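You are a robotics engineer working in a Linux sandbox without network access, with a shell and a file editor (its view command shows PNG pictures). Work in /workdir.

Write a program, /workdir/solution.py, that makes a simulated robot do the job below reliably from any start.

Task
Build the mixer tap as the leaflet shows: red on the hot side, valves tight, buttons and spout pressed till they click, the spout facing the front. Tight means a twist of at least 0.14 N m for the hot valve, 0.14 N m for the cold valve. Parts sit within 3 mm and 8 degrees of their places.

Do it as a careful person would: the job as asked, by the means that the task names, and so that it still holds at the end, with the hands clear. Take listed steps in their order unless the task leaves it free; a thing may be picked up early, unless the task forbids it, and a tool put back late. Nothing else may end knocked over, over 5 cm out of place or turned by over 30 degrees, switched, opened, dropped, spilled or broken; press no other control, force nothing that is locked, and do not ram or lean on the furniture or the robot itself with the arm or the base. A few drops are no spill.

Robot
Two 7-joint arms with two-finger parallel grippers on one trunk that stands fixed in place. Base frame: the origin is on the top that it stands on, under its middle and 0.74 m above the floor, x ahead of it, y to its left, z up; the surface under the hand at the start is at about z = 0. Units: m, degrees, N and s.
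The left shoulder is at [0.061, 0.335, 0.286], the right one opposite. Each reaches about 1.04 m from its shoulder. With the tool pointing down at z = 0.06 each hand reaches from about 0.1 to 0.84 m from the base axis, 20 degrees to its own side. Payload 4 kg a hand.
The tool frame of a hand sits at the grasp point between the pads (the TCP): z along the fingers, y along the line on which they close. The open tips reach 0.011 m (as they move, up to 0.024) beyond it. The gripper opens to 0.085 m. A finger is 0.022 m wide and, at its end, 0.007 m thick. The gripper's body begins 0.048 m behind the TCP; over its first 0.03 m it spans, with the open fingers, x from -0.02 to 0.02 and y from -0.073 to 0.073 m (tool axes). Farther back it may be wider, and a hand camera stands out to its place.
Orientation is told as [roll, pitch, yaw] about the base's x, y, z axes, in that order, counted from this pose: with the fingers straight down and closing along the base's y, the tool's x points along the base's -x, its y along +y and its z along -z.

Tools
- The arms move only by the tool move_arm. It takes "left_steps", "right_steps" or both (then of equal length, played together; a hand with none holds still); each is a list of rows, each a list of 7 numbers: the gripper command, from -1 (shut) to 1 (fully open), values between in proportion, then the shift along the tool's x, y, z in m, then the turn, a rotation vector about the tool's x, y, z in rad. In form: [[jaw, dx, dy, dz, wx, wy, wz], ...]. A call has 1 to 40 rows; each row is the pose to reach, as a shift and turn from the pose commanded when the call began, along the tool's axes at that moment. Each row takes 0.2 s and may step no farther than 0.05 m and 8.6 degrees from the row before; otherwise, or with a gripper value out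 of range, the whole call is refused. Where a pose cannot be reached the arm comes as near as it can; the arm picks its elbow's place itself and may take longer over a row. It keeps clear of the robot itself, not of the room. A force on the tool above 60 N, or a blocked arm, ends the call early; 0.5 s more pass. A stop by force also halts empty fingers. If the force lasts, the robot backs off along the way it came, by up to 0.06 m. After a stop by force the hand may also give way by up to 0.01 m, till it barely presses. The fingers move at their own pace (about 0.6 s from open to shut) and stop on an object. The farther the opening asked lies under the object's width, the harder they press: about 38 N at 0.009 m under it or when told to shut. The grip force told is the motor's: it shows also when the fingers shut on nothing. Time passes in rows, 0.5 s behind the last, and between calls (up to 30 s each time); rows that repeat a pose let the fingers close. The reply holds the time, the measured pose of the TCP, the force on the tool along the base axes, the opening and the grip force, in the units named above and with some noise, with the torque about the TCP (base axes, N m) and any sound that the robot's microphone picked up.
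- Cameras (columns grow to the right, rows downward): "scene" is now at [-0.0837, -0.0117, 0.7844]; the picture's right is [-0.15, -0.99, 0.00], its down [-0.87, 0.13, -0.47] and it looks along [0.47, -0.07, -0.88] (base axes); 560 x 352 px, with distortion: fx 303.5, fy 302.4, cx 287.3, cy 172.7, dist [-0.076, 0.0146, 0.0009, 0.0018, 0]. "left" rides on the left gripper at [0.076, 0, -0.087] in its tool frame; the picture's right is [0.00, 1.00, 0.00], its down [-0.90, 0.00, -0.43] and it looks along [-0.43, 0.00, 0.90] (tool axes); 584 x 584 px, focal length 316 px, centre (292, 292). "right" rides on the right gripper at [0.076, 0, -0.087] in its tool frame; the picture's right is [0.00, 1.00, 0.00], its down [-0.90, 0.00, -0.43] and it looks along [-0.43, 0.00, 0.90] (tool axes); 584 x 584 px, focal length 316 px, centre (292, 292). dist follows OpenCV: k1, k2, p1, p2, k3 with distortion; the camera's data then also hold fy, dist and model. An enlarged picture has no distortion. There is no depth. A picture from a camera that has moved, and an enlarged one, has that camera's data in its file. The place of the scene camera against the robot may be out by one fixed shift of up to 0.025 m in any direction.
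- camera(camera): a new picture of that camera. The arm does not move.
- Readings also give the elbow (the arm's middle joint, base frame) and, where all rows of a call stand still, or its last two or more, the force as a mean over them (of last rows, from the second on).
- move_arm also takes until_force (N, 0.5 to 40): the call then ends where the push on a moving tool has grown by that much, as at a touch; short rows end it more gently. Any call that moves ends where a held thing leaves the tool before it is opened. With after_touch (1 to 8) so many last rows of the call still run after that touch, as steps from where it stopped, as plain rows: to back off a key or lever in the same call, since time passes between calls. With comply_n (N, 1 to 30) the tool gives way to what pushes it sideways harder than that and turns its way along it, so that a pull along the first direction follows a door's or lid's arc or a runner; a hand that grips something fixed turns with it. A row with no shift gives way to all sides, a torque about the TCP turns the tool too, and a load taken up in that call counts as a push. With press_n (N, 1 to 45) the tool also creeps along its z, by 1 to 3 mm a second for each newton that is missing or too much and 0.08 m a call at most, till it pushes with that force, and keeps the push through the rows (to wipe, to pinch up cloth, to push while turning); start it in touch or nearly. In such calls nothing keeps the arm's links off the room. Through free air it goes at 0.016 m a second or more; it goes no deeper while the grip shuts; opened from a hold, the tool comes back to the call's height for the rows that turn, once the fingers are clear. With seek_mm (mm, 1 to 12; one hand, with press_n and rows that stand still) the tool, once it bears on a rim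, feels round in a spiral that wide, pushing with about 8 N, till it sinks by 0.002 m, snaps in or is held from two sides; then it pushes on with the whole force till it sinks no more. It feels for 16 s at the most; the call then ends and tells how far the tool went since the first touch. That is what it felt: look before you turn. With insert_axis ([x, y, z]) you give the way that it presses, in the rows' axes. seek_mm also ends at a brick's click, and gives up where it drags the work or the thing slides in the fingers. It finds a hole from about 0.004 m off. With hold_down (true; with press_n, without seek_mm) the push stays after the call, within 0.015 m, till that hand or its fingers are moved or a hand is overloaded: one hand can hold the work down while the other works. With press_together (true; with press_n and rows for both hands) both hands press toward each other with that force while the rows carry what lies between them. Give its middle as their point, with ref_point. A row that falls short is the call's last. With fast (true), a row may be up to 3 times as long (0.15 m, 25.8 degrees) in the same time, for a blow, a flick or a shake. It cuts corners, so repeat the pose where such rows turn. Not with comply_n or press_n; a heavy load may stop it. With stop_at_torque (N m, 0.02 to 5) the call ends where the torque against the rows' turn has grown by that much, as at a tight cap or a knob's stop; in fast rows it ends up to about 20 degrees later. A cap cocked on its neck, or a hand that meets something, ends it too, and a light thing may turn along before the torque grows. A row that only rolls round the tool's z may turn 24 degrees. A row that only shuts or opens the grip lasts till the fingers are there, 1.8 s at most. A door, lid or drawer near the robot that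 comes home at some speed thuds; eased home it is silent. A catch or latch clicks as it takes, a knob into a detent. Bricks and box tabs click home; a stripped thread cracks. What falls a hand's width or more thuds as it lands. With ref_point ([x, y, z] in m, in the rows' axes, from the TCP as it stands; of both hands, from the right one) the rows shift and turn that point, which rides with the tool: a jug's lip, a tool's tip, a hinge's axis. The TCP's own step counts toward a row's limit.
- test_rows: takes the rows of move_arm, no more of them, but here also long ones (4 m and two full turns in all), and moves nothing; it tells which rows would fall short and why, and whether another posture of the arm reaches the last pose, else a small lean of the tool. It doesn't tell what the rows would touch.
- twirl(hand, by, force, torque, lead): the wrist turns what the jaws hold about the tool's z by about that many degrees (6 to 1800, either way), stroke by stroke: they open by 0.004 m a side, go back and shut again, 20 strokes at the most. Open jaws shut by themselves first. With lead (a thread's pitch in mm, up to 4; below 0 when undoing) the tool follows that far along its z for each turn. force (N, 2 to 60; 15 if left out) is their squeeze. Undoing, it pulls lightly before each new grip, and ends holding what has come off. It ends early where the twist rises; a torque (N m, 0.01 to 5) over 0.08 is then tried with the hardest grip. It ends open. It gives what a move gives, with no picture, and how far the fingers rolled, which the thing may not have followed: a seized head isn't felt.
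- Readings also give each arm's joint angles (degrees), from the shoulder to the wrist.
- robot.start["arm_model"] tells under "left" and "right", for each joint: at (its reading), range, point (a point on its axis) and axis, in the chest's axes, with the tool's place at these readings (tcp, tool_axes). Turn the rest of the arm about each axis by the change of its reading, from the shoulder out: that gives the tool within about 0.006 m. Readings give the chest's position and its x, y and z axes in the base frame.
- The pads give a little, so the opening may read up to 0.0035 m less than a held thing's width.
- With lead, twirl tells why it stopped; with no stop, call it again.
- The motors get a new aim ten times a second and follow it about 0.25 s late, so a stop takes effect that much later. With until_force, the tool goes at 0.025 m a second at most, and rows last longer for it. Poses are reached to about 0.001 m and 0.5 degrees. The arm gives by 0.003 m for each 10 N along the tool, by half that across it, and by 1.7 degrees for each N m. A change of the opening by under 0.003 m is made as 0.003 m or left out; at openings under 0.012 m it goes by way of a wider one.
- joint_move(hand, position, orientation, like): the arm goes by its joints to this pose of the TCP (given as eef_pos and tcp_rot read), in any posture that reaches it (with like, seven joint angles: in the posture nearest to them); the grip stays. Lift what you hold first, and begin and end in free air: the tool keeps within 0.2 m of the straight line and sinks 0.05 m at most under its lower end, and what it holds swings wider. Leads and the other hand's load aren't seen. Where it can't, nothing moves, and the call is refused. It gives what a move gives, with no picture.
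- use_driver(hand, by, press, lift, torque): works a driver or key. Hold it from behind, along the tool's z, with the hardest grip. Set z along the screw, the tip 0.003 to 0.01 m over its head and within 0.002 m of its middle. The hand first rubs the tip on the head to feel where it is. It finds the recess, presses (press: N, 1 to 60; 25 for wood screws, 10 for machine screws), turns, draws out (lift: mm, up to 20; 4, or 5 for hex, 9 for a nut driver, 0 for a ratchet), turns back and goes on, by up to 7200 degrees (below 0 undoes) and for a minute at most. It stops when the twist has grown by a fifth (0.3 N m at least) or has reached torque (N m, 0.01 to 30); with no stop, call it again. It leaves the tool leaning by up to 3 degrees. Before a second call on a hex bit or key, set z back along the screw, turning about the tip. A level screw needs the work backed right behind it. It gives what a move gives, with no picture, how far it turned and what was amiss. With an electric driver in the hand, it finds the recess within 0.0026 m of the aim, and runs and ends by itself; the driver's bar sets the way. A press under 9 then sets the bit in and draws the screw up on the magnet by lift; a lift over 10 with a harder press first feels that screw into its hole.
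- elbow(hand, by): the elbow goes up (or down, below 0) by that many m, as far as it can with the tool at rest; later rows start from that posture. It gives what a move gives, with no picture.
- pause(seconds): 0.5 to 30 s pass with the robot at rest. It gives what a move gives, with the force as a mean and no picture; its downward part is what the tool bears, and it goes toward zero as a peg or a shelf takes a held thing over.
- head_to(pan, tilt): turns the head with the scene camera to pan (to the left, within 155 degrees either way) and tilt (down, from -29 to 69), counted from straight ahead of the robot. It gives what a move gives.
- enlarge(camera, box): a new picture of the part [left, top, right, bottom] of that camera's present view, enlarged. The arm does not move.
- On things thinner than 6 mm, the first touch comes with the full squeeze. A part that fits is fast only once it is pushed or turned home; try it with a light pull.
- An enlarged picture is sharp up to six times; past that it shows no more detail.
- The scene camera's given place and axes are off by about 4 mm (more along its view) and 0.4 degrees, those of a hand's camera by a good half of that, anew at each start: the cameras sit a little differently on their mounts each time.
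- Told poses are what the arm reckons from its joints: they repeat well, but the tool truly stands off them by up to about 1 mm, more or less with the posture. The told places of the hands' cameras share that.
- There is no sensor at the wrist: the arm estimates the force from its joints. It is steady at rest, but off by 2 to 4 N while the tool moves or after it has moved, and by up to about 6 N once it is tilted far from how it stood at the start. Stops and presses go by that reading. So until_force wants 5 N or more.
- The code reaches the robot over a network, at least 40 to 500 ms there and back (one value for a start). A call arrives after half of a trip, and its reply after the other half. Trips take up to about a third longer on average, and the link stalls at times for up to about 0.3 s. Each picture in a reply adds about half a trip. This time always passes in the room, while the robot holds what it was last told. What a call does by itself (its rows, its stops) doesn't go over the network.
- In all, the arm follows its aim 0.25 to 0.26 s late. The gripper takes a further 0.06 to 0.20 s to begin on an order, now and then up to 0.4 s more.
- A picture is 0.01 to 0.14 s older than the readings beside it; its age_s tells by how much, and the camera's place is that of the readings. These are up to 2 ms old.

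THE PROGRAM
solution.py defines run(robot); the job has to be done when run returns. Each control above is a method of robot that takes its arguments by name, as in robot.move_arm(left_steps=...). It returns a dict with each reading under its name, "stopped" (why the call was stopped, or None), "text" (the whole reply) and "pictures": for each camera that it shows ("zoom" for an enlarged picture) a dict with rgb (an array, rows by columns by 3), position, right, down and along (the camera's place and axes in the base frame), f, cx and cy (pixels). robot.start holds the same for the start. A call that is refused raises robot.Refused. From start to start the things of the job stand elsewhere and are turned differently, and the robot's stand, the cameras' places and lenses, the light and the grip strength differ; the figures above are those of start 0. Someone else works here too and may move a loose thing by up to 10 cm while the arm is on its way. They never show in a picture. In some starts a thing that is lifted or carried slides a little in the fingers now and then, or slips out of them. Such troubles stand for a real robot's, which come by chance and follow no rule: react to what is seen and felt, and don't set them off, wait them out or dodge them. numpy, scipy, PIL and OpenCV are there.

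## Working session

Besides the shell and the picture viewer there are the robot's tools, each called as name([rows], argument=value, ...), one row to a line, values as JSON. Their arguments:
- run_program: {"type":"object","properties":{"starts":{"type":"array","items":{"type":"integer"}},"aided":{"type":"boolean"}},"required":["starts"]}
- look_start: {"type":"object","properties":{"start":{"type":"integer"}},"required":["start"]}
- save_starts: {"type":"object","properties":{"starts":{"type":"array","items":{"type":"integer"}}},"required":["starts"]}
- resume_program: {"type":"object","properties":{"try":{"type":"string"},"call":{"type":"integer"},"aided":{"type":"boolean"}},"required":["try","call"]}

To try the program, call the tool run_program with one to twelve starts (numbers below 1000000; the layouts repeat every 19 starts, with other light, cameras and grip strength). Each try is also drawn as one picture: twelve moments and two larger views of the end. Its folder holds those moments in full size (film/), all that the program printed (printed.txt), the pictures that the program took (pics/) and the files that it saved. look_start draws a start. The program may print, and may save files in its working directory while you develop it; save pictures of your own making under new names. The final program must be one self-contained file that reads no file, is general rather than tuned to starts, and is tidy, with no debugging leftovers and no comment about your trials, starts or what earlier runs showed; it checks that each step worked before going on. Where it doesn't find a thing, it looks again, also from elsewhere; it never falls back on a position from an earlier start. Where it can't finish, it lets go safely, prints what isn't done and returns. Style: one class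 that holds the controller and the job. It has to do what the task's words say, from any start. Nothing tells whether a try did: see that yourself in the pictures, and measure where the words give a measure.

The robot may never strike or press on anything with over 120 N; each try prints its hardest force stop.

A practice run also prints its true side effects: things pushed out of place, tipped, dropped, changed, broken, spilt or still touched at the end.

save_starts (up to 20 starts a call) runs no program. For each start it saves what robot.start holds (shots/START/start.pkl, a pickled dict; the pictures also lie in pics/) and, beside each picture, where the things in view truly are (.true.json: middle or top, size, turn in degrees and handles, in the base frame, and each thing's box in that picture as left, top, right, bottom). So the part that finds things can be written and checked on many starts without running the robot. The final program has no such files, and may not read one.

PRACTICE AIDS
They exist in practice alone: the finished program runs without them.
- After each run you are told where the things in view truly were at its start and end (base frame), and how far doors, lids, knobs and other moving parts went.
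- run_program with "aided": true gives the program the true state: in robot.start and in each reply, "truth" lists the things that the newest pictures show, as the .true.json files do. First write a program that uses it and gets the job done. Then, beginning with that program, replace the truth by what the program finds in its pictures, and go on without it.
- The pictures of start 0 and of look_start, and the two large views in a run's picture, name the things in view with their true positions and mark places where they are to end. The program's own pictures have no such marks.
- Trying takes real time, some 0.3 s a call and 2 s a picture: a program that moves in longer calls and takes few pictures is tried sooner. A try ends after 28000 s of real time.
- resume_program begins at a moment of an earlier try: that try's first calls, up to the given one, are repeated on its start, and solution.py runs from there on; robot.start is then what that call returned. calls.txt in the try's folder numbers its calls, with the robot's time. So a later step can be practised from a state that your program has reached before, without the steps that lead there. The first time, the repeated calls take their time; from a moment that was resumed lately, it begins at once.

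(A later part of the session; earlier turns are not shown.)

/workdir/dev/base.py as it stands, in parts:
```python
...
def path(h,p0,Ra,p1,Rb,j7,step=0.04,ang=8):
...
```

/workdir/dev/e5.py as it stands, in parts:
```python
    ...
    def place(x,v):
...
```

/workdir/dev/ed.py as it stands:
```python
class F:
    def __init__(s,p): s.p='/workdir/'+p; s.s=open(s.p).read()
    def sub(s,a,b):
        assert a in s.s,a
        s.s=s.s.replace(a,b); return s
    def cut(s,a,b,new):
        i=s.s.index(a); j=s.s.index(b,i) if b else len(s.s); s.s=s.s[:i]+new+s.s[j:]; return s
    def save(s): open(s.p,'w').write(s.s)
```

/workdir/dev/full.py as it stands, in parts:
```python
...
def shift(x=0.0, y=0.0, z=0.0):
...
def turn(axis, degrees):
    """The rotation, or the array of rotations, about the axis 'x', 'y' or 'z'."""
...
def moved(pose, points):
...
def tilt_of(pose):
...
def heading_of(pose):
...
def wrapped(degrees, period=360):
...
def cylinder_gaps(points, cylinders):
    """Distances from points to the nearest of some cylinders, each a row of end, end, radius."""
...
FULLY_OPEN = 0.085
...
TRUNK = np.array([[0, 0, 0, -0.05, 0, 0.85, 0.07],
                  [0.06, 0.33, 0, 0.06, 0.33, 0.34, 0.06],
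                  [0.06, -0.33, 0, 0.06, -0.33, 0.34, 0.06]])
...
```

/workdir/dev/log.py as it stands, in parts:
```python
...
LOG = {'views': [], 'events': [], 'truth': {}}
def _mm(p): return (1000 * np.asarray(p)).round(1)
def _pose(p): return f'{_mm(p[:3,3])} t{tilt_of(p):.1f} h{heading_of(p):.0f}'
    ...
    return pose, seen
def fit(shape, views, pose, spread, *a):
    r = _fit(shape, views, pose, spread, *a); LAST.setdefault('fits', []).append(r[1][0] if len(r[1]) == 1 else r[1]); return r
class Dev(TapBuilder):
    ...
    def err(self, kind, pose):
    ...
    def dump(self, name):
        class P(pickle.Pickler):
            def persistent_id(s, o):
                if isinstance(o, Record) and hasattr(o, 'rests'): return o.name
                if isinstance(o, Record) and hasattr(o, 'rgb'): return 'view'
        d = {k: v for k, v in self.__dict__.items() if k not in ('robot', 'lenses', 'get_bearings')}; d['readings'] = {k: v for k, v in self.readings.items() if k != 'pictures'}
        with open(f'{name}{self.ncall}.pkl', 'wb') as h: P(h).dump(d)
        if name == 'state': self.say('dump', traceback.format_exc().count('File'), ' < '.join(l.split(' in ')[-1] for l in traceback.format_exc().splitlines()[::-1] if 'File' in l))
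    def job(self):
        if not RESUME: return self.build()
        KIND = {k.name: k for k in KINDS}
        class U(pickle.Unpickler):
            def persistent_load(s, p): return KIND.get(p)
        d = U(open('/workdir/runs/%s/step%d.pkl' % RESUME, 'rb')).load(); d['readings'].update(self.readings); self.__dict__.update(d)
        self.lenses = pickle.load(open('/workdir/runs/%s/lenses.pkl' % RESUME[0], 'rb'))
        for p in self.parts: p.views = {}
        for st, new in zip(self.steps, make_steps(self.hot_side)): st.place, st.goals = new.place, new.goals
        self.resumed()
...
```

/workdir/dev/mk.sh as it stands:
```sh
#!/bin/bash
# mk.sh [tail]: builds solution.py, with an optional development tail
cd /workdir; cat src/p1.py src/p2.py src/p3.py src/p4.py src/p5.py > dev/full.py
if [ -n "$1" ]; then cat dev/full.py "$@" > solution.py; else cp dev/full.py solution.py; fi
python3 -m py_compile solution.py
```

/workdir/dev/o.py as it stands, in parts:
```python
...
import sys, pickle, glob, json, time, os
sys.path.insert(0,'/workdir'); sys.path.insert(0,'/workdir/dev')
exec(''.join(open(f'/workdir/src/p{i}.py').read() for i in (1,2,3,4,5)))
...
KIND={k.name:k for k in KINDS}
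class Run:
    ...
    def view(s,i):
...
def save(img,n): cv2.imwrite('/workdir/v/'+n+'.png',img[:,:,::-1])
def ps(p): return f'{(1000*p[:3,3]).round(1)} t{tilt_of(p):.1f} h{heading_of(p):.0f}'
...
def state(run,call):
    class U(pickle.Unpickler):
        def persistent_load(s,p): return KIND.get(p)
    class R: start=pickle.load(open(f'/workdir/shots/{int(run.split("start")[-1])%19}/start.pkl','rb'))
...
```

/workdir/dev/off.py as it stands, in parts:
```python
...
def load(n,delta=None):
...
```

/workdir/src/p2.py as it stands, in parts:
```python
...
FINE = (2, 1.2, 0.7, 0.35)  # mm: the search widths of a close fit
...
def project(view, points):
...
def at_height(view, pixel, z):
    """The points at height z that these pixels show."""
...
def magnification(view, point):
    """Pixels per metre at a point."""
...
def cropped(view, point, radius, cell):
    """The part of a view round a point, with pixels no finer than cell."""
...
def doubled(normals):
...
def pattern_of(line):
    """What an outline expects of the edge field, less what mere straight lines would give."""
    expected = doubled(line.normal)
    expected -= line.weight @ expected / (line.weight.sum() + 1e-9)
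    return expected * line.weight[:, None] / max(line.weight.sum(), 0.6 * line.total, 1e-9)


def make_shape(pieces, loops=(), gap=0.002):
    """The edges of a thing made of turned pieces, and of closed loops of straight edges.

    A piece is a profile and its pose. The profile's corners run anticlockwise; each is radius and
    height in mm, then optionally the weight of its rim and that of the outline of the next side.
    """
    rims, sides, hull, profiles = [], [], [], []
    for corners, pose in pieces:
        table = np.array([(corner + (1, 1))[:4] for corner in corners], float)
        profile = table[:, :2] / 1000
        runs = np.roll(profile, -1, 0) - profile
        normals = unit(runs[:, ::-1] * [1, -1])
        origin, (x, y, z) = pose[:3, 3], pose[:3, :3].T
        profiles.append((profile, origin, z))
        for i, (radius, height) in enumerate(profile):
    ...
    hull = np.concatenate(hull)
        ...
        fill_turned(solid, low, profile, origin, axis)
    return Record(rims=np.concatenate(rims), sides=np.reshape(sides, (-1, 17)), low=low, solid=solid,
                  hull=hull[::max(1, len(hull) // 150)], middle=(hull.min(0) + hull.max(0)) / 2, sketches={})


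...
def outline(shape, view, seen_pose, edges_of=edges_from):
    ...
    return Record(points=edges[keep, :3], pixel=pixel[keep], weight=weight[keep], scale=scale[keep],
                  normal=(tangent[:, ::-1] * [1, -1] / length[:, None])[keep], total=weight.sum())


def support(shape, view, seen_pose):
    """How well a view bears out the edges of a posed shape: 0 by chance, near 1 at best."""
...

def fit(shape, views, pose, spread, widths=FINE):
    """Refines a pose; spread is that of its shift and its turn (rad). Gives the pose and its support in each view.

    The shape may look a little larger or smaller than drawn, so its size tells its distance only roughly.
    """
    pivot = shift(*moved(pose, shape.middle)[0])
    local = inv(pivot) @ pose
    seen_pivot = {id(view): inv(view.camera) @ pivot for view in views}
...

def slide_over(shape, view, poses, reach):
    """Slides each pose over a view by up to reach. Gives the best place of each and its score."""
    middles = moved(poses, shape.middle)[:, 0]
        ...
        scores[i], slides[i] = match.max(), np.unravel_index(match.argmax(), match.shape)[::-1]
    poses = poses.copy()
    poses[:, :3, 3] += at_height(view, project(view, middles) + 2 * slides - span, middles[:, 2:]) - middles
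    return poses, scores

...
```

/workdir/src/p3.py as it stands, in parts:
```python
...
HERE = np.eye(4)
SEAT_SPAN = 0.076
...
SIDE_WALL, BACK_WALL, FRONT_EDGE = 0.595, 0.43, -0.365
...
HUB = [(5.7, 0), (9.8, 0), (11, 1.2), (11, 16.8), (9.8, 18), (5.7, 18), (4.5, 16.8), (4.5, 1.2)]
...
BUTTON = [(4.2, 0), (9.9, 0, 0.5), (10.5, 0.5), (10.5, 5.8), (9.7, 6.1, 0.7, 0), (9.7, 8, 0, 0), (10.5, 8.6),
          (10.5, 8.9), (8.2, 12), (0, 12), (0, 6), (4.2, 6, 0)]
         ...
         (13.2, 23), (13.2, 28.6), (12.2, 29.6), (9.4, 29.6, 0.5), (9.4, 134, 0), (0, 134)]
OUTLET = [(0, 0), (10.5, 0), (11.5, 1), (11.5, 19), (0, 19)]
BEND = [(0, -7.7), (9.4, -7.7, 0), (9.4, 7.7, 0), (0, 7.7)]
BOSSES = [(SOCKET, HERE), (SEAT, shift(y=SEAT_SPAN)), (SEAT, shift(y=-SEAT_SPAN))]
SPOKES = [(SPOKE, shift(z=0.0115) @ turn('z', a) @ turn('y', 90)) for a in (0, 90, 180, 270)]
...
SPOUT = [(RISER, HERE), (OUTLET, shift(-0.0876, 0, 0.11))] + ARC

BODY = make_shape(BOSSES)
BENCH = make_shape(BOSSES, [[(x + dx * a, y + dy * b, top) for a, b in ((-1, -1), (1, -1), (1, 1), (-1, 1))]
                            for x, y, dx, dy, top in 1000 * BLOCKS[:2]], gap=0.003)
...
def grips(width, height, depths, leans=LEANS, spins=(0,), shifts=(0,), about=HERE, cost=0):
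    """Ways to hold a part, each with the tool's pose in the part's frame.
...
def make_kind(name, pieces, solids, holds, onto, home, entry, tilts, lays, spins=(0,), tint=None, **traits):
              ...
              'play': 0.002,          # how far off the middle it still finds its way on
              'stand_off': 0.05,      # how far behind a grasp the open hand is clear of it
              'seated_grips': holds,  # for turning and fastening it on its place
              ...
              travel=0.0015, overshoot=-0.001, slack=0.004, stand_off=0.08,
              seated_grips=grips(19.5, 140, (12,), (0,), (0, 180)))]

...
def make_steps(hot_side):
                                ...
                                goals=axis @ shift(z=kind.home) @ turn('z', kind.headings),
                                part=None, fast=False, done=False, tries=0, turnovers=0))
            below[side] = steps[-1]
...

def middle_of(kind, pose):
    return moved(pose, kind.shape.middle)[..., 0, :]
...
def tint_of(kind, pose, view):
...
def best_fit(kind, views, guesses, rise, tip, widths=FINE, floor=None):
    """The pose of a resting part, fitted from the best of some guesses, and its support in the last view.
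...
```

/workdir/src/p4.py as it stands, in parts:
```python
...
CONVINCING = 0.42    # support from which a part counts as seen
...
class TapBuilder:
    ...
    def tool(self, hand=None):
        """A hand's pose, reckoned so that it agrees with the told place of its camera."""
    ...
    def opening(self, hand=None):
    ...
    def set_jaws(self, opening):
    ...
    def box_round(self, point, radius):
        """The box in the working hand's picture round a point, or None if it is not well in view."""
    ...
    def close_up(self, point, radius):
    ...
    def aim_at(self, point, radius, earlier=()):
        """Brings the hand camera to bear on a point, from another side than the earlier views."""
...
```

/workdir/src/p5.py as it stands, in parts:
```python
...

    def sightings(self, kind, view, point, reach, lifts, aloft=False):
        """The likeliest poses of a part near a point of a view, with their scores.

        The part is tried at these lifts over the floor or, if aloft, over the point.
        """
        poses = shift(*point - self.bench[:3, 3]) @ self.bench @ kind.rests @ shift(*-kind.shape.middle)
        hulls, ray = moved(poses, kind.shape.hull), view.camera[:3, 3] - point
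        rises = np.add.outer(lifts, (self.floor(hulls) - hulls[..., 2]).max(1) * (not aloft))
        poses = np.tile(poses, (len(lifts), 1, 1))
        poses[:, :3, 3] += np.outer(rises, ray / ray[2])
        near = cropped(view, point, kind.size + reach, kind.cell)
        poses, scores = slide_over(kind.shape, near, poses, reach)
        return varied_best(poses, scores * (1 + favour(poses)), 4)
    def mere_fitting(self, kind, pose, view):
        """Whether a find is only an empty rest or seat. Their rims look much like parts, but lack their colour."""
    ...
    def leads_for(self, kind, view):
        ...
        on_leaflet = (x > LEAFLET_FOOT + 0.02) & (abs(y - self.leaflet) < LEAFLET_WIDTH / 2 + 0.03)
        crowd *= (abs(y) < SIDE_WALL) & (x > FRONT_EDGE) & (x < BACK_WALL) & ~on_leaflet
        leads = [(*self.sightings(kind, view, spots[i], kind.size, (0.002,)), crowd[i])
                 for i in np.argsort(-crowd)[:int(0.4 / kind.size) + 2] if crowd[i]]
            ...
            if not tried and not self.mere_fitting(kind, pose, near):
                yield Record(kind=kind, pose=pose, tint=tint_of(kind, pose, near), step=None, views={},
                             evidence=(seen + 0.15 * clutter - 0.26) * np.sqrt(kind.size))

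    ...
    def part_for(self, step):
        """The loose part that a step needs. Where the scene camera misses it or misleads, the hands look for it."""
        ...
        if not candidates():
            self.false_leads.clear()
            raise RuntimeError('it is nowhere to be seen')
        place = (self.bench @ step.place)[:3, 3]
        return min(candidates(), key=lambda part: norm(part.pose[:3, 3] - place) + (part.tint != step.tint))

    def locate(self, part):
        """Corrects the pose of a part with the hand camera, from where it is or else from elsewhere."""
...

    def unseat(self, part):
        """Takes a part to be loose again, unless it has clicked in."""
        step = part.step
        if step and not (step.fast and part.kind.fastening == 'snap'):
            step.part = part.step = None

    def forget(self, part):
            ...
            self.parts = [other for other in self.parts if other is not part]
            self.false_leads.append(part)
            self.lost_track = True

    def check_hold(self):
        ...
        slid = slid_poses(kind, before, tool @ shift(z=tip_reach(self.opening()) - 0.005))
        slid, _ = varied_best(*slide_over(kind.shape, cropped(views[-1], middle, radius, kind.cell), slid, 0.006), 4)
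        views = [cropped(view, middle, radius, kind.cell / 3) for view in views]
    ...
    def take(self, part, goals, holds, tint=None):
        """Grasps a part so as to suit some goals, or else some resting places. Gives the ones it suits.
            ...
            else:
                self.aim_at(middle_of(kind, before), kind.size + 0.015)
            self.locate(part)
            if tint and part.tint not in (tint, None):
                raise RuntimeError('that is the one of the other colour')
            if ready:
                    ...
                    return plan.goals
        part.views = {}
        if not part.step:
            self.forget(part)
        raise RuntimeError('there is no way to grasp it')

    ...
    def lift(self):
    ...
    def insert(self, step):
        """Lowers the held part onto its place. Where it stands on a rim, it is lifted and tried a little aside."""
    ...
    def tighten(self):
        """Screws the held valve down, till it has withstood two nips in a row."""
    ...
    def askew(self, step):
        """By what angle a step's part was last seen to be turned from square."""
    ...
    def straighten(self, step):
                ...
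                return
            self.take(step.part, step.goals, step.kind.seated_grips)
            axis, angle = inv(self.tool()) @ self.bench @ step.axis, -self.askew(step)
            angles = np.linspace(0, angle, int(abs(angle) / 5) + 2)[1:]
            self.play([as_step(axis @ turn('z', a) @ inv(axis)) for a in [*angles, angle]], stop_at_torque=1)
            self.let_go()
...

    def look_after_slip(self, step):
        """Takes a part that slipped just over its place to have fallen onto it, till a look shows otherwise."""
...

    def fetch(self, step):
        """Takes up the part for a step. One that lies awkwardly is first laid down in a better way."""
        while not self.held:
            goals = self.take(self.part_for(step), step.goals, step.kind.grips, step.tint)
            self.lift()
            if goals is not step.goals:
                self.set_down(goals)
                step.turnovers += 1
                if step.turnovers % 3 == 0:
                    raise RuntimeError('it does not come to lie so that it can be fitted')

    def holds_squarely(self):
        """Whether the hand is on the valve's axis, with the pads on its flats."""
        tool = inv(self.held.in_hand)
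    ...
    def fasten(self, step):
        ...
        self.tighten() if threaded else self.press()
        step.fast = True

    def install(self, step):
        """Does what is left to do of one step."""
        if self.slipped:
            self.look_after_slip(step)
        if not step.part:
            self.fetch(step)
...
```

View /workdir/v/a.png

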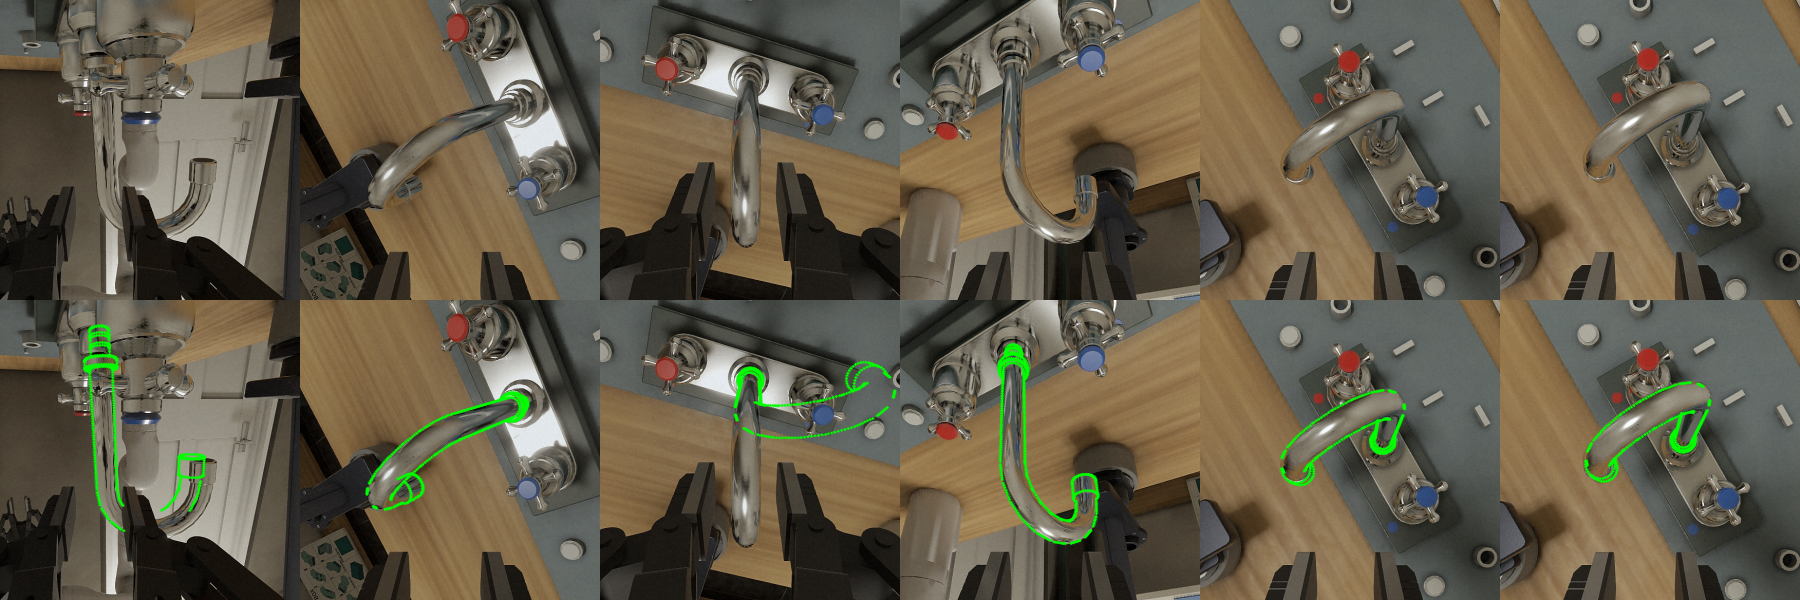

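```bash
cd /workdir; export OPENBLAS_NUM_THREADS=1; cat > /tmp/e2.py <<'E'
import sys; sys.path.insert(0,'/workdir/dev')
from ed import F
f=F('src/p2.py')
f.sub('''    """What an outline expects of the edge field, less what mere straight lines would give."""
    expected = doubled(line.normal)
    expected -= line.weight @ expected''','''    """What an outline expects of the edge field, less a share of what mere straight lines would give."""
    expected = doubled(line.normal)
    expected -= line.discount * line.weight @ expected''')
f.sub("def make_shape(pieces, loops=(), gap=0.002):","def make_shape(pieces, loops=(), gap=0.002, discount=1):")
f.sub('''then optionally the weight of its rim and that of the outline of the next side.
''','''then optionally the weight of its rim and that of the outline of the next side.
    discount is the share in pattern_of.
''')
f.sub("low=low, solid=solid,\n","low=low, solid=solid, discount=discount,\n")
f.sub("total=weight.sum())","total=weight.sum(),\n                  discount=shape.discount)")
f.save()
f=F('src/p3.py')
f.sub("OUTLET = [","STANDING_RISER = [(0, 29.6), (9.4, 29.6, 0), (9.4, 134, 0), (0, 134)]\nOUTLET = [")
f.sub('''              'stand_off': 0.05,''','''              'seated': shape,        # how it looks on its place
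              'stand_off': 0.05,''')
f.sub("seated_grips=grips(19.5, 140, (12,), (0,), (0, 180)))]","seated_grips=grips(19.5, 140, (12,), (0,), (0, 180)),\n              seated=make_shape([(STANDING_RISER, HERE)] + SPOUT[1:], discount=0.3))]\nCAPPED_HANDLE = make_shape([(HUB, HERE), (BUTTON, shift(z=0.019))] + SPOKES)")
f.save()
E
python3 /tmp/e2.py; cat > dev/sp1.py <<'E'
exec(open('/workdir/dev/o.py').read())
r=Run('019_start16'); K=KIND['spout']
def truth(m,name): return [t for t in m['truth'] if name in t['name'].split()[-1]]
for disc in (0,0.5):
  k=Record(**{**vars(K),'shape':make_shape([(STANDING_RISER, HERE)] + SPOUT[1:], discount=disc)})
  for i in range(12,24):
    m=r.V[i]; v=r.view(i); place=m['bench']@shift(z=K.home); t=truth(m,'spout')[0]
    mid=middle_of(k,place@turn('z',t['yaw']+90)); rad=k.size+0.012
    v=cropped(v,mid,rad,k.cell/3)
    seated=place@turn('z',np.arange(0,360,5))
    seated,sc=slide_over(k.shape,cropped(v,mid,rad,k.cell),seated,0.005)
    o=np.argsort(-sc); second=[j for j in o if abs(wrapped(5*(j-o[0])))>20][0]
    pose,seen=best_fit(k,[v],[seated[o[0]]],0.004,0.2)
    p2,s2=best_fit(k,[v],[seated[second]],0.004,0.2)
    print(i,f'true {t["yaw"]+90:.0f} t{t["tilt"]} scan {5*o[0]} {sc[o[0]]:.2f} (2nd {5*second} {sc[second]:.2f} fit {s2:.2f}) seen {seen:.2f}',ps(inv(place)@pose))
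E
python3 dev/sp1.py
```

```text
12 true 16 t3 scan 95 0.74 (2nd 15 0.56 fit 0.00) seen 0.00 [ 17109.6 -42875.8 -17542.5] t0.0 h95
13 true 16 t3 scan 15 0.60 (2nd 345 0.38 fit 0.26) seen 0.63 [0.5 0.2 0.4] t2.1 h16
14 true 16 t3 scan 15 0.64 (2nd 40 0.57 fit 0.47) seen 0.63 [-17.6  -1.5  -8.3] t6.9 h16
15 true 16 t3 scan 20 0.72 (2nd 195 0.47 fit 0.27) seen 0.74 [ 0.3  5.4 -1. ] t3.3 h16
16 true 16 t3 scan 15 0.61 (2nd 40 0.48 fit 0.33) seen 0.75 [ 4.3 -2.2  2.5] t2.5 h15
17 true 16 t3 scan 15 0.67 (2nd 50 0.56 fit 0.33) seen 0.64 [-18.2  -1.7  -8.2] t7.1 h16
18 true 1 t3 scan 0 0.68 (2nd 30 0.50 fit 0.36) seen 0.59 [-18.4   4.   -7.7] t6.3 h-1
19 true 1 t3 scan 0 0.44 (2nd 75 0.24 fit 0.16) seen 0.59 [-5.2 -0.3 -6.2] t0.0 h1
20 true 1 t3 scan 0 0.70 (2nd 25 0.62 fit 0.48) seen 0.64 [-17.6   3.1  -5.3] t5.2 h-1
21 true 1 t0 scan 0 0.75 (2nd 25 0.49 fit 0.40) seen 0.61 [-1.4  0.2  1.2] t0.0 h1
22 true 1 t0 scan 0 0.49 (2nd 75 0.29 fit 0.19) seen 0.53 [ 0.9  2.6 -6.3] t0.0 h2
23 true 1 t0 scan 270 0.48 (2nd 0 0.47 fit 0.65) seen 0.31 [-0.2 11.6 -1.8] t7.6 h-91
12 true 16 t3 scan 15 0.44 (2nd 90 0.38 fit 0.00) seen 0.00 [ 25758.1 -42257.4 -11239.3] t0.0 h15
13 true 16 t3 scan 15 0.43 (2nd 220 0.34 fit 0.23) seen 0.44 [-1.8 -2.8 -1.4] t0.0 h16
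14 true 16 t3 scan 15 0.43 (2nd 50 0.32 fit 0.21) seen 0.38 [-17.6  -1.5  -8.3] t6.9 h16
15 true 16 t3 scan 20 0.44 (2nd 65 0.36 fit 0.29) seen 0.45 [-3.4 -0.9 -8.8] t0.0 h17
16 true 16 t3 scan 15 0.53 (2nd 40 0.44 fit 0.31) seen 0.67 [ 4.3 -2.2  2.5] t2.5 h15
17 true 16 t3 scan 15 0.44 (2nd 50 0.33 fit 0.22) seen 0.39 [-18.2  -1.7  -8.2] t7.1 h16
18 true 1 t3 scan 0 0.43 (2nd 330 0.30 fit 0.25) seen 0.36 [-18.4   4.   -7.7] t6.3 h-1
19 true 1 t3 scan 0 0.35 (2nd 75 0.24 fit 0.17) seen 0.49 [-5.2 -0.3 -6.2] t0.0 h1
20 true 1 t3 scan 0 0.44 (2nd 325 0.35 fit 0.30) seen 0.41 [-20.    3.   -6.4] t6.7 h-1
21 true 1 t0 scan 0 0.49 (2nd 110 0.27 fit 0.15) seen 0.37 [-1.4  0.2  1.2] t0.0 h1
22 true 1 t0 scan 0 0.40 (2nd 75 0.28 fit 0.19) seen 0.43 [ 0.9  2.6 -6.3] t0.0 h2
23 true 1 t0 scan 0 0.41 (2nd 270 0.25 fit 0.16) seen 0.59 [-0.2  1.4 -0.4] t0.0 h2
```

```bash
cd /workdir; export OPENBLAS_NUM_THREADS=1; cat > /tmp/e3.py <<'E'
import sys; sys.path.insert(0,'/workdir/dev')
from ed import F
f=F('src/p2.py')
f.sub('''def fit(shape, views, pose, spread, widths=FINE):
    """Refines a pose; spread is that of its shift and its turn (rad). Gives the pose and its support in each view.

    The shape may look a little larger or smaller than drawn, so its size tells its distance only roughly.
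    """
    pivot = shift(*moved(pose, shape.middle)[0])
''','''def fit(shape, views, pose, spread, widths=FINE, about=None):
    """Refines a pose. Gives the new one and its support in each view.

    spread is that of its shift, and of its turn (rad) about its middle or the given point. The shape may look
    a little larger or smaller than drawn, so its size tells its distance only roughly.
    """
    pivot = shift(*moved(pose, shape.middle if about is None else about)[0])
''')
f.sub('''def slide_over(shape, view, poses, reach):
    """Slides each pose over a view by up to reach. Gives the best place of each and its score."""''','''def slide_over(shape, view, poses, reach, level=True):
    """Slides each pose over a view by up to reach, level or else across the view. Gives its best place and score."""''')
f.sub('''    poses = poses.copy()
    poses[:, :3, 3] += at_height(view, project(view, middles) + 2 * slides - span, middles[:, 2:]) - middles
''','''    poses, slides = poses.copy(), 2 * slides - span
    poses[:, :3, 3] += (at_height(view, project(view, middles) + slides, middles[:, 2:]) - middles if level
                        else slides @ view.camera[:3, :2].T / magnification(view, middles)[:, None])
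''')
f.save()
f=F('src/p3.py')
f.sub("              'seated': shape,        # how it looks on its place\n","")
f.sub(",\n              seated=make_shape([(STANDING_RISER, HERE)] + SPOUT[1:], discount=0.3))]\nCAPPED_HANDLE = make_shape([(HUB, HERE), (BUTTON, shift(z=0.019))] + SPOKES)",")]")
f.sub("BODY = make_shape(BOSSES)\n","STANDING_SPOUT = make_shape([(STANDING_RISER, HERE)] + SPOUT[1:], discount=0.25)\nCAPPED_HANDLE = make_shape([(HUB, HERE), (BUTTON, shift(z=0.019))] + SPOKES)\nBODY = make_shape(BOSSES)\n")
f.sub("part=None, fast=False,","captive=None, part=None, fast=False,")
f.s+='''

def captive_fit(shape, kind, view, place, heading):
    """The pose and the support of a part that can only turn and rock on its place, probably at this heading."""
    poses = place @ turn('z', [heading, *range(0, kind.period, 5)])
    near = cropped(view, moved(place, shape.middle * [0, 0, 1])[0], 1.3 * kind.size, kind.cell)
    scores = slide_over(shape, near, poses, 0.004, False)[1]
    fits = [fit(shape, [view], guess, [0.0005, 0.0005, 0.0005, 0.02, 0.02, 0.1], (4, *FINE), np.array([0, 0, 0.012]))
            for guess in poses[[0, scores.argmax()]]]
    pose, (seen,) = max(fits, key=lambda result: result[1])
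    return pose, seen
'''
f.save()
f=F('src/p5.py')
f.sub("poses, scores = slide_over(kind.shape, near, poses, reach)","poses, scores = slide_over(kind.shape, near, poses, reach, not aloft)")
f.sub("cropped(views[-1], middle, radius, kind.cell), slid, 0.006), 4)","cropped(views[-1], middle, radius, kind.cell), slid, 0.006, False), 4)")
f.sub('''    def sightings(self, kind, view, point, reach, lifts, aloft=False):
        """The likeliest poses of a part near a point of a view, with their scores.

        The part is tried at these lifts over the floor or, if aloft, over the point.
        """
        poses = shift(*point - self.bench[:3, 3]) @ self.bench @ kind.rests @ shift(*-kind.shape.middle)
''','''    def sightings(self, kind, view, point, reach, lifts, aloft=False, most_tilt=180):
        """The likeliest poses of a part near a point of a view, with their scores.

        The part is tried at these lifts over the floor or, if aloft, over the point.
        """
        rests = kind.rests[tilt_of(kind.rests) <= most_tilt]
        poses = shift(*point - self.bench[:3, 3]) @ self.bench @ rests @ shift(*-kind.shape.middle)
''')
f.sub("np.outer(rises, ray / ray[2])","np.outer(rises, ray / max(ray[2], 0.3 * norm(ray)))")
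f.cut("    def locate(self, part):","    def unseat(",'''    def pose_in(self, part, view, reach):
        """The pose of a part in a close view, within reach of where it was thought to be, and its support."""
        kind, step, middle = part.kind, part.step, middle_of(part.kind, part.pose)
        if step and step.captive:
            place = self.bench @ shift(z=-kind.travel * step.fast) @ step.place
            return captive_fit(step.captive, kind, view, place, heading_of(inv(place) @ part.pose))
        guesses, _ = self.sightings(kind, view, middle, reach, (0, 0.005, 0.01), part.pose[2, 3] > 0.04,
                                    50 if step else 180)
        if step:
            seated = self.bench @ step.place @ turn('z', np.arange(0, kind.period, 5))
            near = cropped(view, middle, kind.size + reach, kind.cell)
            guesses = [*guesses, seated[slide_over(kind.shape, near, seated, 0.003, False)[1].argmax()]]
        return best_fit(kind, [view], [part.pose, *guesses], 0.004, 0.2, floor=None if step else self.floor)

    def locate(self, part):
        """Corrects the pose of a part with the hand camera, from where it is or else from elsewhere."""
        kind, step, tried = part.kind, part.step, []
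        reach = 0.012 if part.views or step else 0.03
        middle, radius = middle_of(kind, part.pose), kind.size + reach
        for look in range(3):
            if look:
                self.aim_at(middle, radius, tried)
            if self.box_round(middle, radius) is None:
                continue
            view = cropped(self.close_up(middle, radius), middle, radius, kind.cell / 3)
            tried.append(view)
            pose, seen = self.pose_in(part, view, reach)
            if seen < CONVINCING * (0.7 if part.views and not look else 1) or self.mere_fitting(kind, pose, view):
                continue
            views = [*part.views.get(self.hand, [])[-2:], view]
            if len(views) > 1 and not (step and step.captive):
                common, common_seen = best_fit(kind, views, [part.pose, pose], 0.004, 0.2,
                                               floor=None if step else self.floor)
                pose, views = (common, views) if common_seen > 0.75 * seen else (pose, [view])
            part.pose, part.tint, part.views[self.hand] = pose, tint_of(kind, pose, view) or part.tint, views
            return
        self.forget(part)
        raise RuntimeError('it is not where it was expected')

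''')
f.sub('''        """Takes a part to be loose again, unless it has clicked in."""
        step = part.step
        if step and not (step.fast and part.kind.fastening == 'snap'):
''','''        """Takes a part to be loose again, unless it has clicked in or is held by one that has."""
        step = part.step
        if step and not (step.fast and (step.captive or part.kind.fastening == 'snap')):
''')
f.sub('''        step.fast = True
''','''        step.fast = True
        if step.kind.name == 'button':
            step.below.captive = CAPPED_HANDLE
''')
f.sub("        crowd *= (abs(y) < SIDE_WALL) & (x > FRONT_EDGE) & (x < BACK_WALL) & ~on_leaflet\n","        on_robot = cylinder_gaps(spots, TRUNK) < 0.04\n        crowd *= (abs(y) < SIDE_WALL) & (x > FRONT_EDGE) & (x < BACK_WALL) & ~on_leaflet & ~on_robot\n")
f.save()
f=F('src/p3.py')
f.sub("captive=None, part=None,","captive=STANDING_SPOUT if kind.name == 'spout' else None,\n                                part=None,")
f.save()
f=F('dev/log.py')
f.sub("def fit(shape, views, pose, spread, *a):","""_captive_fit = captive_fit
def captive_fit(shape, kind, view, *a):
    pose, seen = _captive_fit(shape, kind, view, *a)
    print(f'      look#{len(LOG["views"])-1}c {kind.name} seen {seen:.2f} {_pose(pose)}', DEV.err(kind, pose)); LOG['views'][-1]['found'] = (kind.name, pose, seen)
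    return pose, seen
def fit(shape, views, pose, spread, *a):""")
f.sub("st.place, st.goals = new.place, new.goals","st.place, st.goals = new.place, new.goals; st.captive = getattr(st, 'captive', new.captive)")
f.sub("                if isinstance(o, Record) and hasattr(o, 'rgb'): return 'view'\n","                if isinstance(o, Record) and hasattr(o, 'rgb'): return 'view'\n                if o is STANDING_SPOUT: return 'STANDING_SPOUT'\n                if o is CAPPED_HANDLE: return 'CAPPED_HANDLE'\n")
f.sub("return KIND.get(p)","return KIND.get(p) or globals().get(p)")
f.save()
F('dev/o.py').sub("return KIND.get(p)","return KIND.get(p) or globals().get(p)").save()
E
python3 /tmp/e3.py; cat > dev/sp1.py <<'E'
exec(open('/workdir/dev/o.py').read())
r=Run('019_start16')
def truth(m,name): return [t for t in m['truth'] if name in t['name'].split()[-1]]
for i in range(12,33):
    k=KIND['spout' if i<24 else 'handle']; shape=STANDING_SPOUT if i<24 else CAPPED_HANDLE
    m=r.V[i]; v=r.view(i); place=m['bench']@shift(0,0 if i<24 else -SEAT_SPAN if i<26 else SEAT_SPAN,k.home); t=min(truth(m,k.name),key=lambda t:norm(t['centre']-place[:3,3]))
    mid=middle_of(k,place@turn('z',t['yaw']+90)); rad=k.size+0.012
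    v=cropped(v,mid,rad,k.cell/3)
    pose,seen=captive_fit(shape,k,v,place,t['yaw']+90+25)
    _,s2=captive_fit(shape,k,v,place@shift(0.05,0.04),t['yaw']+90)
    print(i,f'true {t["yaw"]+90:.0f} t{t["tilt"]} seen {seen:.2f} (elsewhere {s2:.2f})',ps(inv(place)@pose))
E
python3 dev/sp1.py
```

```text
12 true 16 t3 seen 0.40 (elsewhere 0.02) [ 0.2  0.  -0.1] t2.8 h42
13 true 16 t3 seen 0.55 (elsewhere 0.05) [0.2 0.  0. ] t1.7 h16
14 true 16 t3 seen 0.40 (elsewhere 0.25) [-0.   0.3 -0. ] t0.9 h16
15 true 16 t3 seen 0.53 (elsewhere 0.10) [ 0.1  0.3 -0.1] t1.8 h16
16 true 16 t3 seen 0.69 (elsewhere 0.13) [ 0.7  0.4 -0.2] t2.3 h16
17 true 16 t3 seen 0.44 (elsewhere 0.12) [-0.   0.3 -0.1] t0.8 h16
18 true 1 t3 seen 0.41 (elsewhere 0.18) [ 0.   0.2 -0. ] t0.8 h-0
19 true 1 t3 seen 0.53 (elsewhere 0.11) [ 0.4 -0.1 -0.1] t2.7 h0
20 true 1 t3 seen 0.44 (elsewhere 0.17) [0.  0.3 0. ] t0.7 h0
21 true 1 t0 seen 0.49 (elsewhere 0.18) [0.  0.2 0.1] t0.3 h1
22 true 1 t0 seen 0.50 (elsewhere 0.11) [ 0.1 -0.  -0. ] t0.4 h1
23 true 1 t0 seen 0.63 (elsewhere 0.11) [-0.1 -0.1  0. ] t0.5 h2
24 true 90 t0 seen 0.70 (elsewhere 0.01) [-0.6  0.5  0.1] t1.3 h1
25 true 90 t0 seen 0.69 (elsewhere 0.01) [-0.5  0.3  0.1] t1.2 h1
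26 true 0 t0 seen 0.72 (elsewhere 0.01) [-0.3  0.2  0. ] t1.0 h0
27 true 0 t0 seen 0.65 (elsewhere 0.01) [-0.2 -0.2 -0.1] t1.1 h-0
28 true 0 t0 seen 0.66 (elsewhere 0.01) [-0.   0.2 -0.1] t1.0 h-0
29 true 0 t0 seen 0.42 (elsewhere 0.03) [ 0.1 -0.1 -0.5] t0.3 h2
30 true 0 t0 seen 0.36 (elsewhere -0.00) [-0.1 -0.  -0.3] t0.6 h1
31 true 0 t0 seen 0.74 (elsewhere 0.04) [-0.3 -0.1 -0. ] t1.0 h1
32 true 0 t0 seen 0.65 (elsewhere 0.00) [-0.4  0.3  0.1] t1.6 h1
```

```bash
cd /workdir; export OPENBLAS_NUM_THREADS=1; cat > /tmp/e4.py <<'E'
import sys; sys.path.insert(0,'/workdir/dev')
from ed import F
f=F('src/p5.py')
f.sub("        kind, step, tried = part.kind, part.step, []\n","        kind, step, tried = part.kind, part.step, []\n        captive = step and step.captive\n")
f.sub("            if seen < CONVINCING * (0.7 if part.views and not look else 1) or self.mere_fitting(kind, pose, view):","            expected = captive or part.views and not look\n            if seen < CONVINCING * (0.7 if expected else 1) or self.mere_fitting(kind, pose, view):")
f.sub("if len(views) > 1 and not (step and step.captive):","if len(views) > 1 and not captive:")
f.sub('''            self.take(step.part, step.goals, step.kind.seated_grips)
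        self.tighten()''','''            self.take(step.part, step.goals, step.kind.seated_grips)
            if abs(self.askew(step)) > 5:
                raise RuntimeError('it does not stand square yet')
        self.tighten()''')
f.sub('''            self.false_leads.clear()
''','''            self.false_leads.clear()
            self.parts.append(Record(kind=step.kind, tint=None, views={}, evidence=0))
            self.presume_seated(self.parts[-1], step)
''')
f.cut("    def look_after_slip","    def fetch(",'''    def presume_seated(self, part, step):
        """Takes a part to have fallen onto its place, till a look shows otherwise."""
        step.part, step.fast, part.step, part.pose = part, not step.kind.fastening, step, self.bench @ step.place

''')
f.sub('''        if self.slipped:
            self.look_after_slip(step)
''','''        slipped, self.slipped = self.slipped, None
        if slipped and slipped.kind is step.kind and norm((slipped.pose - self.bench @ step.place)[:2, 3]) < 0.02:
            self.presume_seated(slipped, step)
''')
f.sub('''            else:
                self.aim_at(middle_of(kind, before), kind.size + 0.015)
            self.locate(part)
''','''            else:
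                self.aim_at(middle_of(kind, before), kind.size + 0.015)
            self.locate(part)
''')
f.sub('''        while not self.held:
            goals = self.take(self.part_for(step), step.goals, step.kind.grips, step.tint)
            self.lift()
''','''        while not self.held:
            part = self.part_for(step)
            try:
                goals = self.take(part, step.goals, step.kind.grips, step.tint)
            except RuntimeError:
                part.failures += 1
                if part.failures > 1:
                    self.forget(part)
                raise
            self.lift()
''')
f.sub('''        part.views = {}
        if not part.step:
            self.forget(part)
        raise RuntimeError('there is no way to grasp it')''','''        part.views = {}
        raise RuntimeError('there is no way to grasp it')''')
f.sub('''                yield Record(kind=kind, pose=pose, tint=tint_of(kind, pose, near), step=None, views={},
                             evidence=(seen + 0.15 * clutter - 0.26) * np.sqrt(kind.size))''','''                yield make_part(kind, pose, tint_of(kind, pose, near), (seen + 0.15 * clutter - 0.26) * np.sqrt(kind.size))''')
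f.sub("Record(kind=step.kind, tint=None, views={}, evidence=0)","make_part(step.kind, HERE)")
f.sub("            self.false_leads.append(part)\n","            self.false_leads.append(part)\n")
f.save()
f=F('src/p3.py')
f.sub("def middle_of(",'''def make_part(kind, pose, tint=None, evidence=0):
    """A loose part. Once on its place it has a step; views holds each hand's latest pictures of it."""
    return Record(kind=kind, pose=pose, tint=tint, evidence=evidence, step=None, views={}, failures=0)


def middle_of(''')
f.save()
f=F('dev/log.py')
f.sub("for p in self.parts: p.views = {}","for p in self.parts: p.views = {}; p.failures = 0")
f.save()
E
python3 /tmp/e4.py; cat > dev/t_drop.py <<'E'

# ---- deliberate drops, for practice only: PLAN[start] = [(step title, fraction of the way, height, tilt), ...]
import glob
def which_start(robot):
    for s in range(19):
        d = pickle.load(open(f'/workdir/shots/{s}/start.pkl', 'rb'))
        if np.allclose(d['left_eef_pos'], robot.start['left_eef_pos'], atol=2e-3) and np.allclose(d['right_eef_pos'], robot.start['right_eef_pos'], atol=2e-3): return s
_insert = Dev.insert
def insert(self, step):
    if not hasattr(self, 'drops'): self.drops = {d[0]: d[1:] for d in PLAN.get(which_start(self.robot), [])}
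    if step.title not in self.drops: return _insert(self, step)
    share, height, tilt = self.drops.pop(step.title)
    part = self.held.part; now = self.tool() @ self.held.in_hand; mid = middle_of(part.kind, now)
    at = mid + share * ((self.bench @ step.place)[:3, 3] - mid); at[2] = height
    tools = np.array([shift(*at) @ turn('z', a) @ turn('y', t) @ turn('z', b) @ shift(*-mid) @ self.tool() for a in range(0, 360, 45) for b in range(0, 360, 45) for t in (tilt, 0.7 * tilt)])
    self.reach(tools, np.tile([0, 100], 64))
    print(f'DROP {step.title} at {_mm(middle_of(part.kind, self.tool() @ self.held.in_hand) - self.bench[:3, 3])} tilt {tilt_of(self.tool() @ self.held.in_hand):.0f}')
    part.pose = self.tool() @ self.held.in_hand
    self.slipped, self.held, self.lost_track = part, None, True
    self.set_jaws(min(self.opening() + 0.02, FULLY_OPEN))
    raise RuntimeError('it was dropped on purpose')
Dev.insert = insert
E
cat > dev/t_plan.py <<'E'
PLAN = {4: [('hot washer', .5, .13, 40), ('cold cover', .5, .15, 50), ('hot button', .5, .14, 70)],
        5: [('cold valve', .4, .15, 20), ('hot handle', .5, .15, 80), ('ring', .5, .15, 85)],
        6: [('cold washer', .85, .14, 10), ('hot cover', .8, .17, 20), ('spout', .1, .14, 0)],
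        7: [('hot valve', .7, .16, 10), ('cold handle', .8, .17, 30), ('cold button', .8, .16, 10)],
        17: [('hot washer', .2, .1, 80), ('cold button', .3, .1, 90), ('ring', .7, .16, 20)],
        18: [('cold valve', .2, .12, 60), ('cold handle', .2, .1, 90), ('hot button', .6, .15, 20)]}
E
dev/mk.sh dev/log.py dev/t_drop.py dev/t_plan.py; python3 - <<'E'
import pickle,numpy as np
P=np.array([pickle.load(open(f'/workdir/shots/{s}/start.pkl','rb'))['left_eef_pos'] for s in range(19)])
print(np.sort(np.abs(P[:,None]-P).max(2),1)[:,1].min())
E
timeout 500 python3 dev/pl.py 018_start0 2>&1 | tail -14
```

```text
0.007799999999999974
018_start0 spout(t90) r l-90 c135/239 1.1s
```

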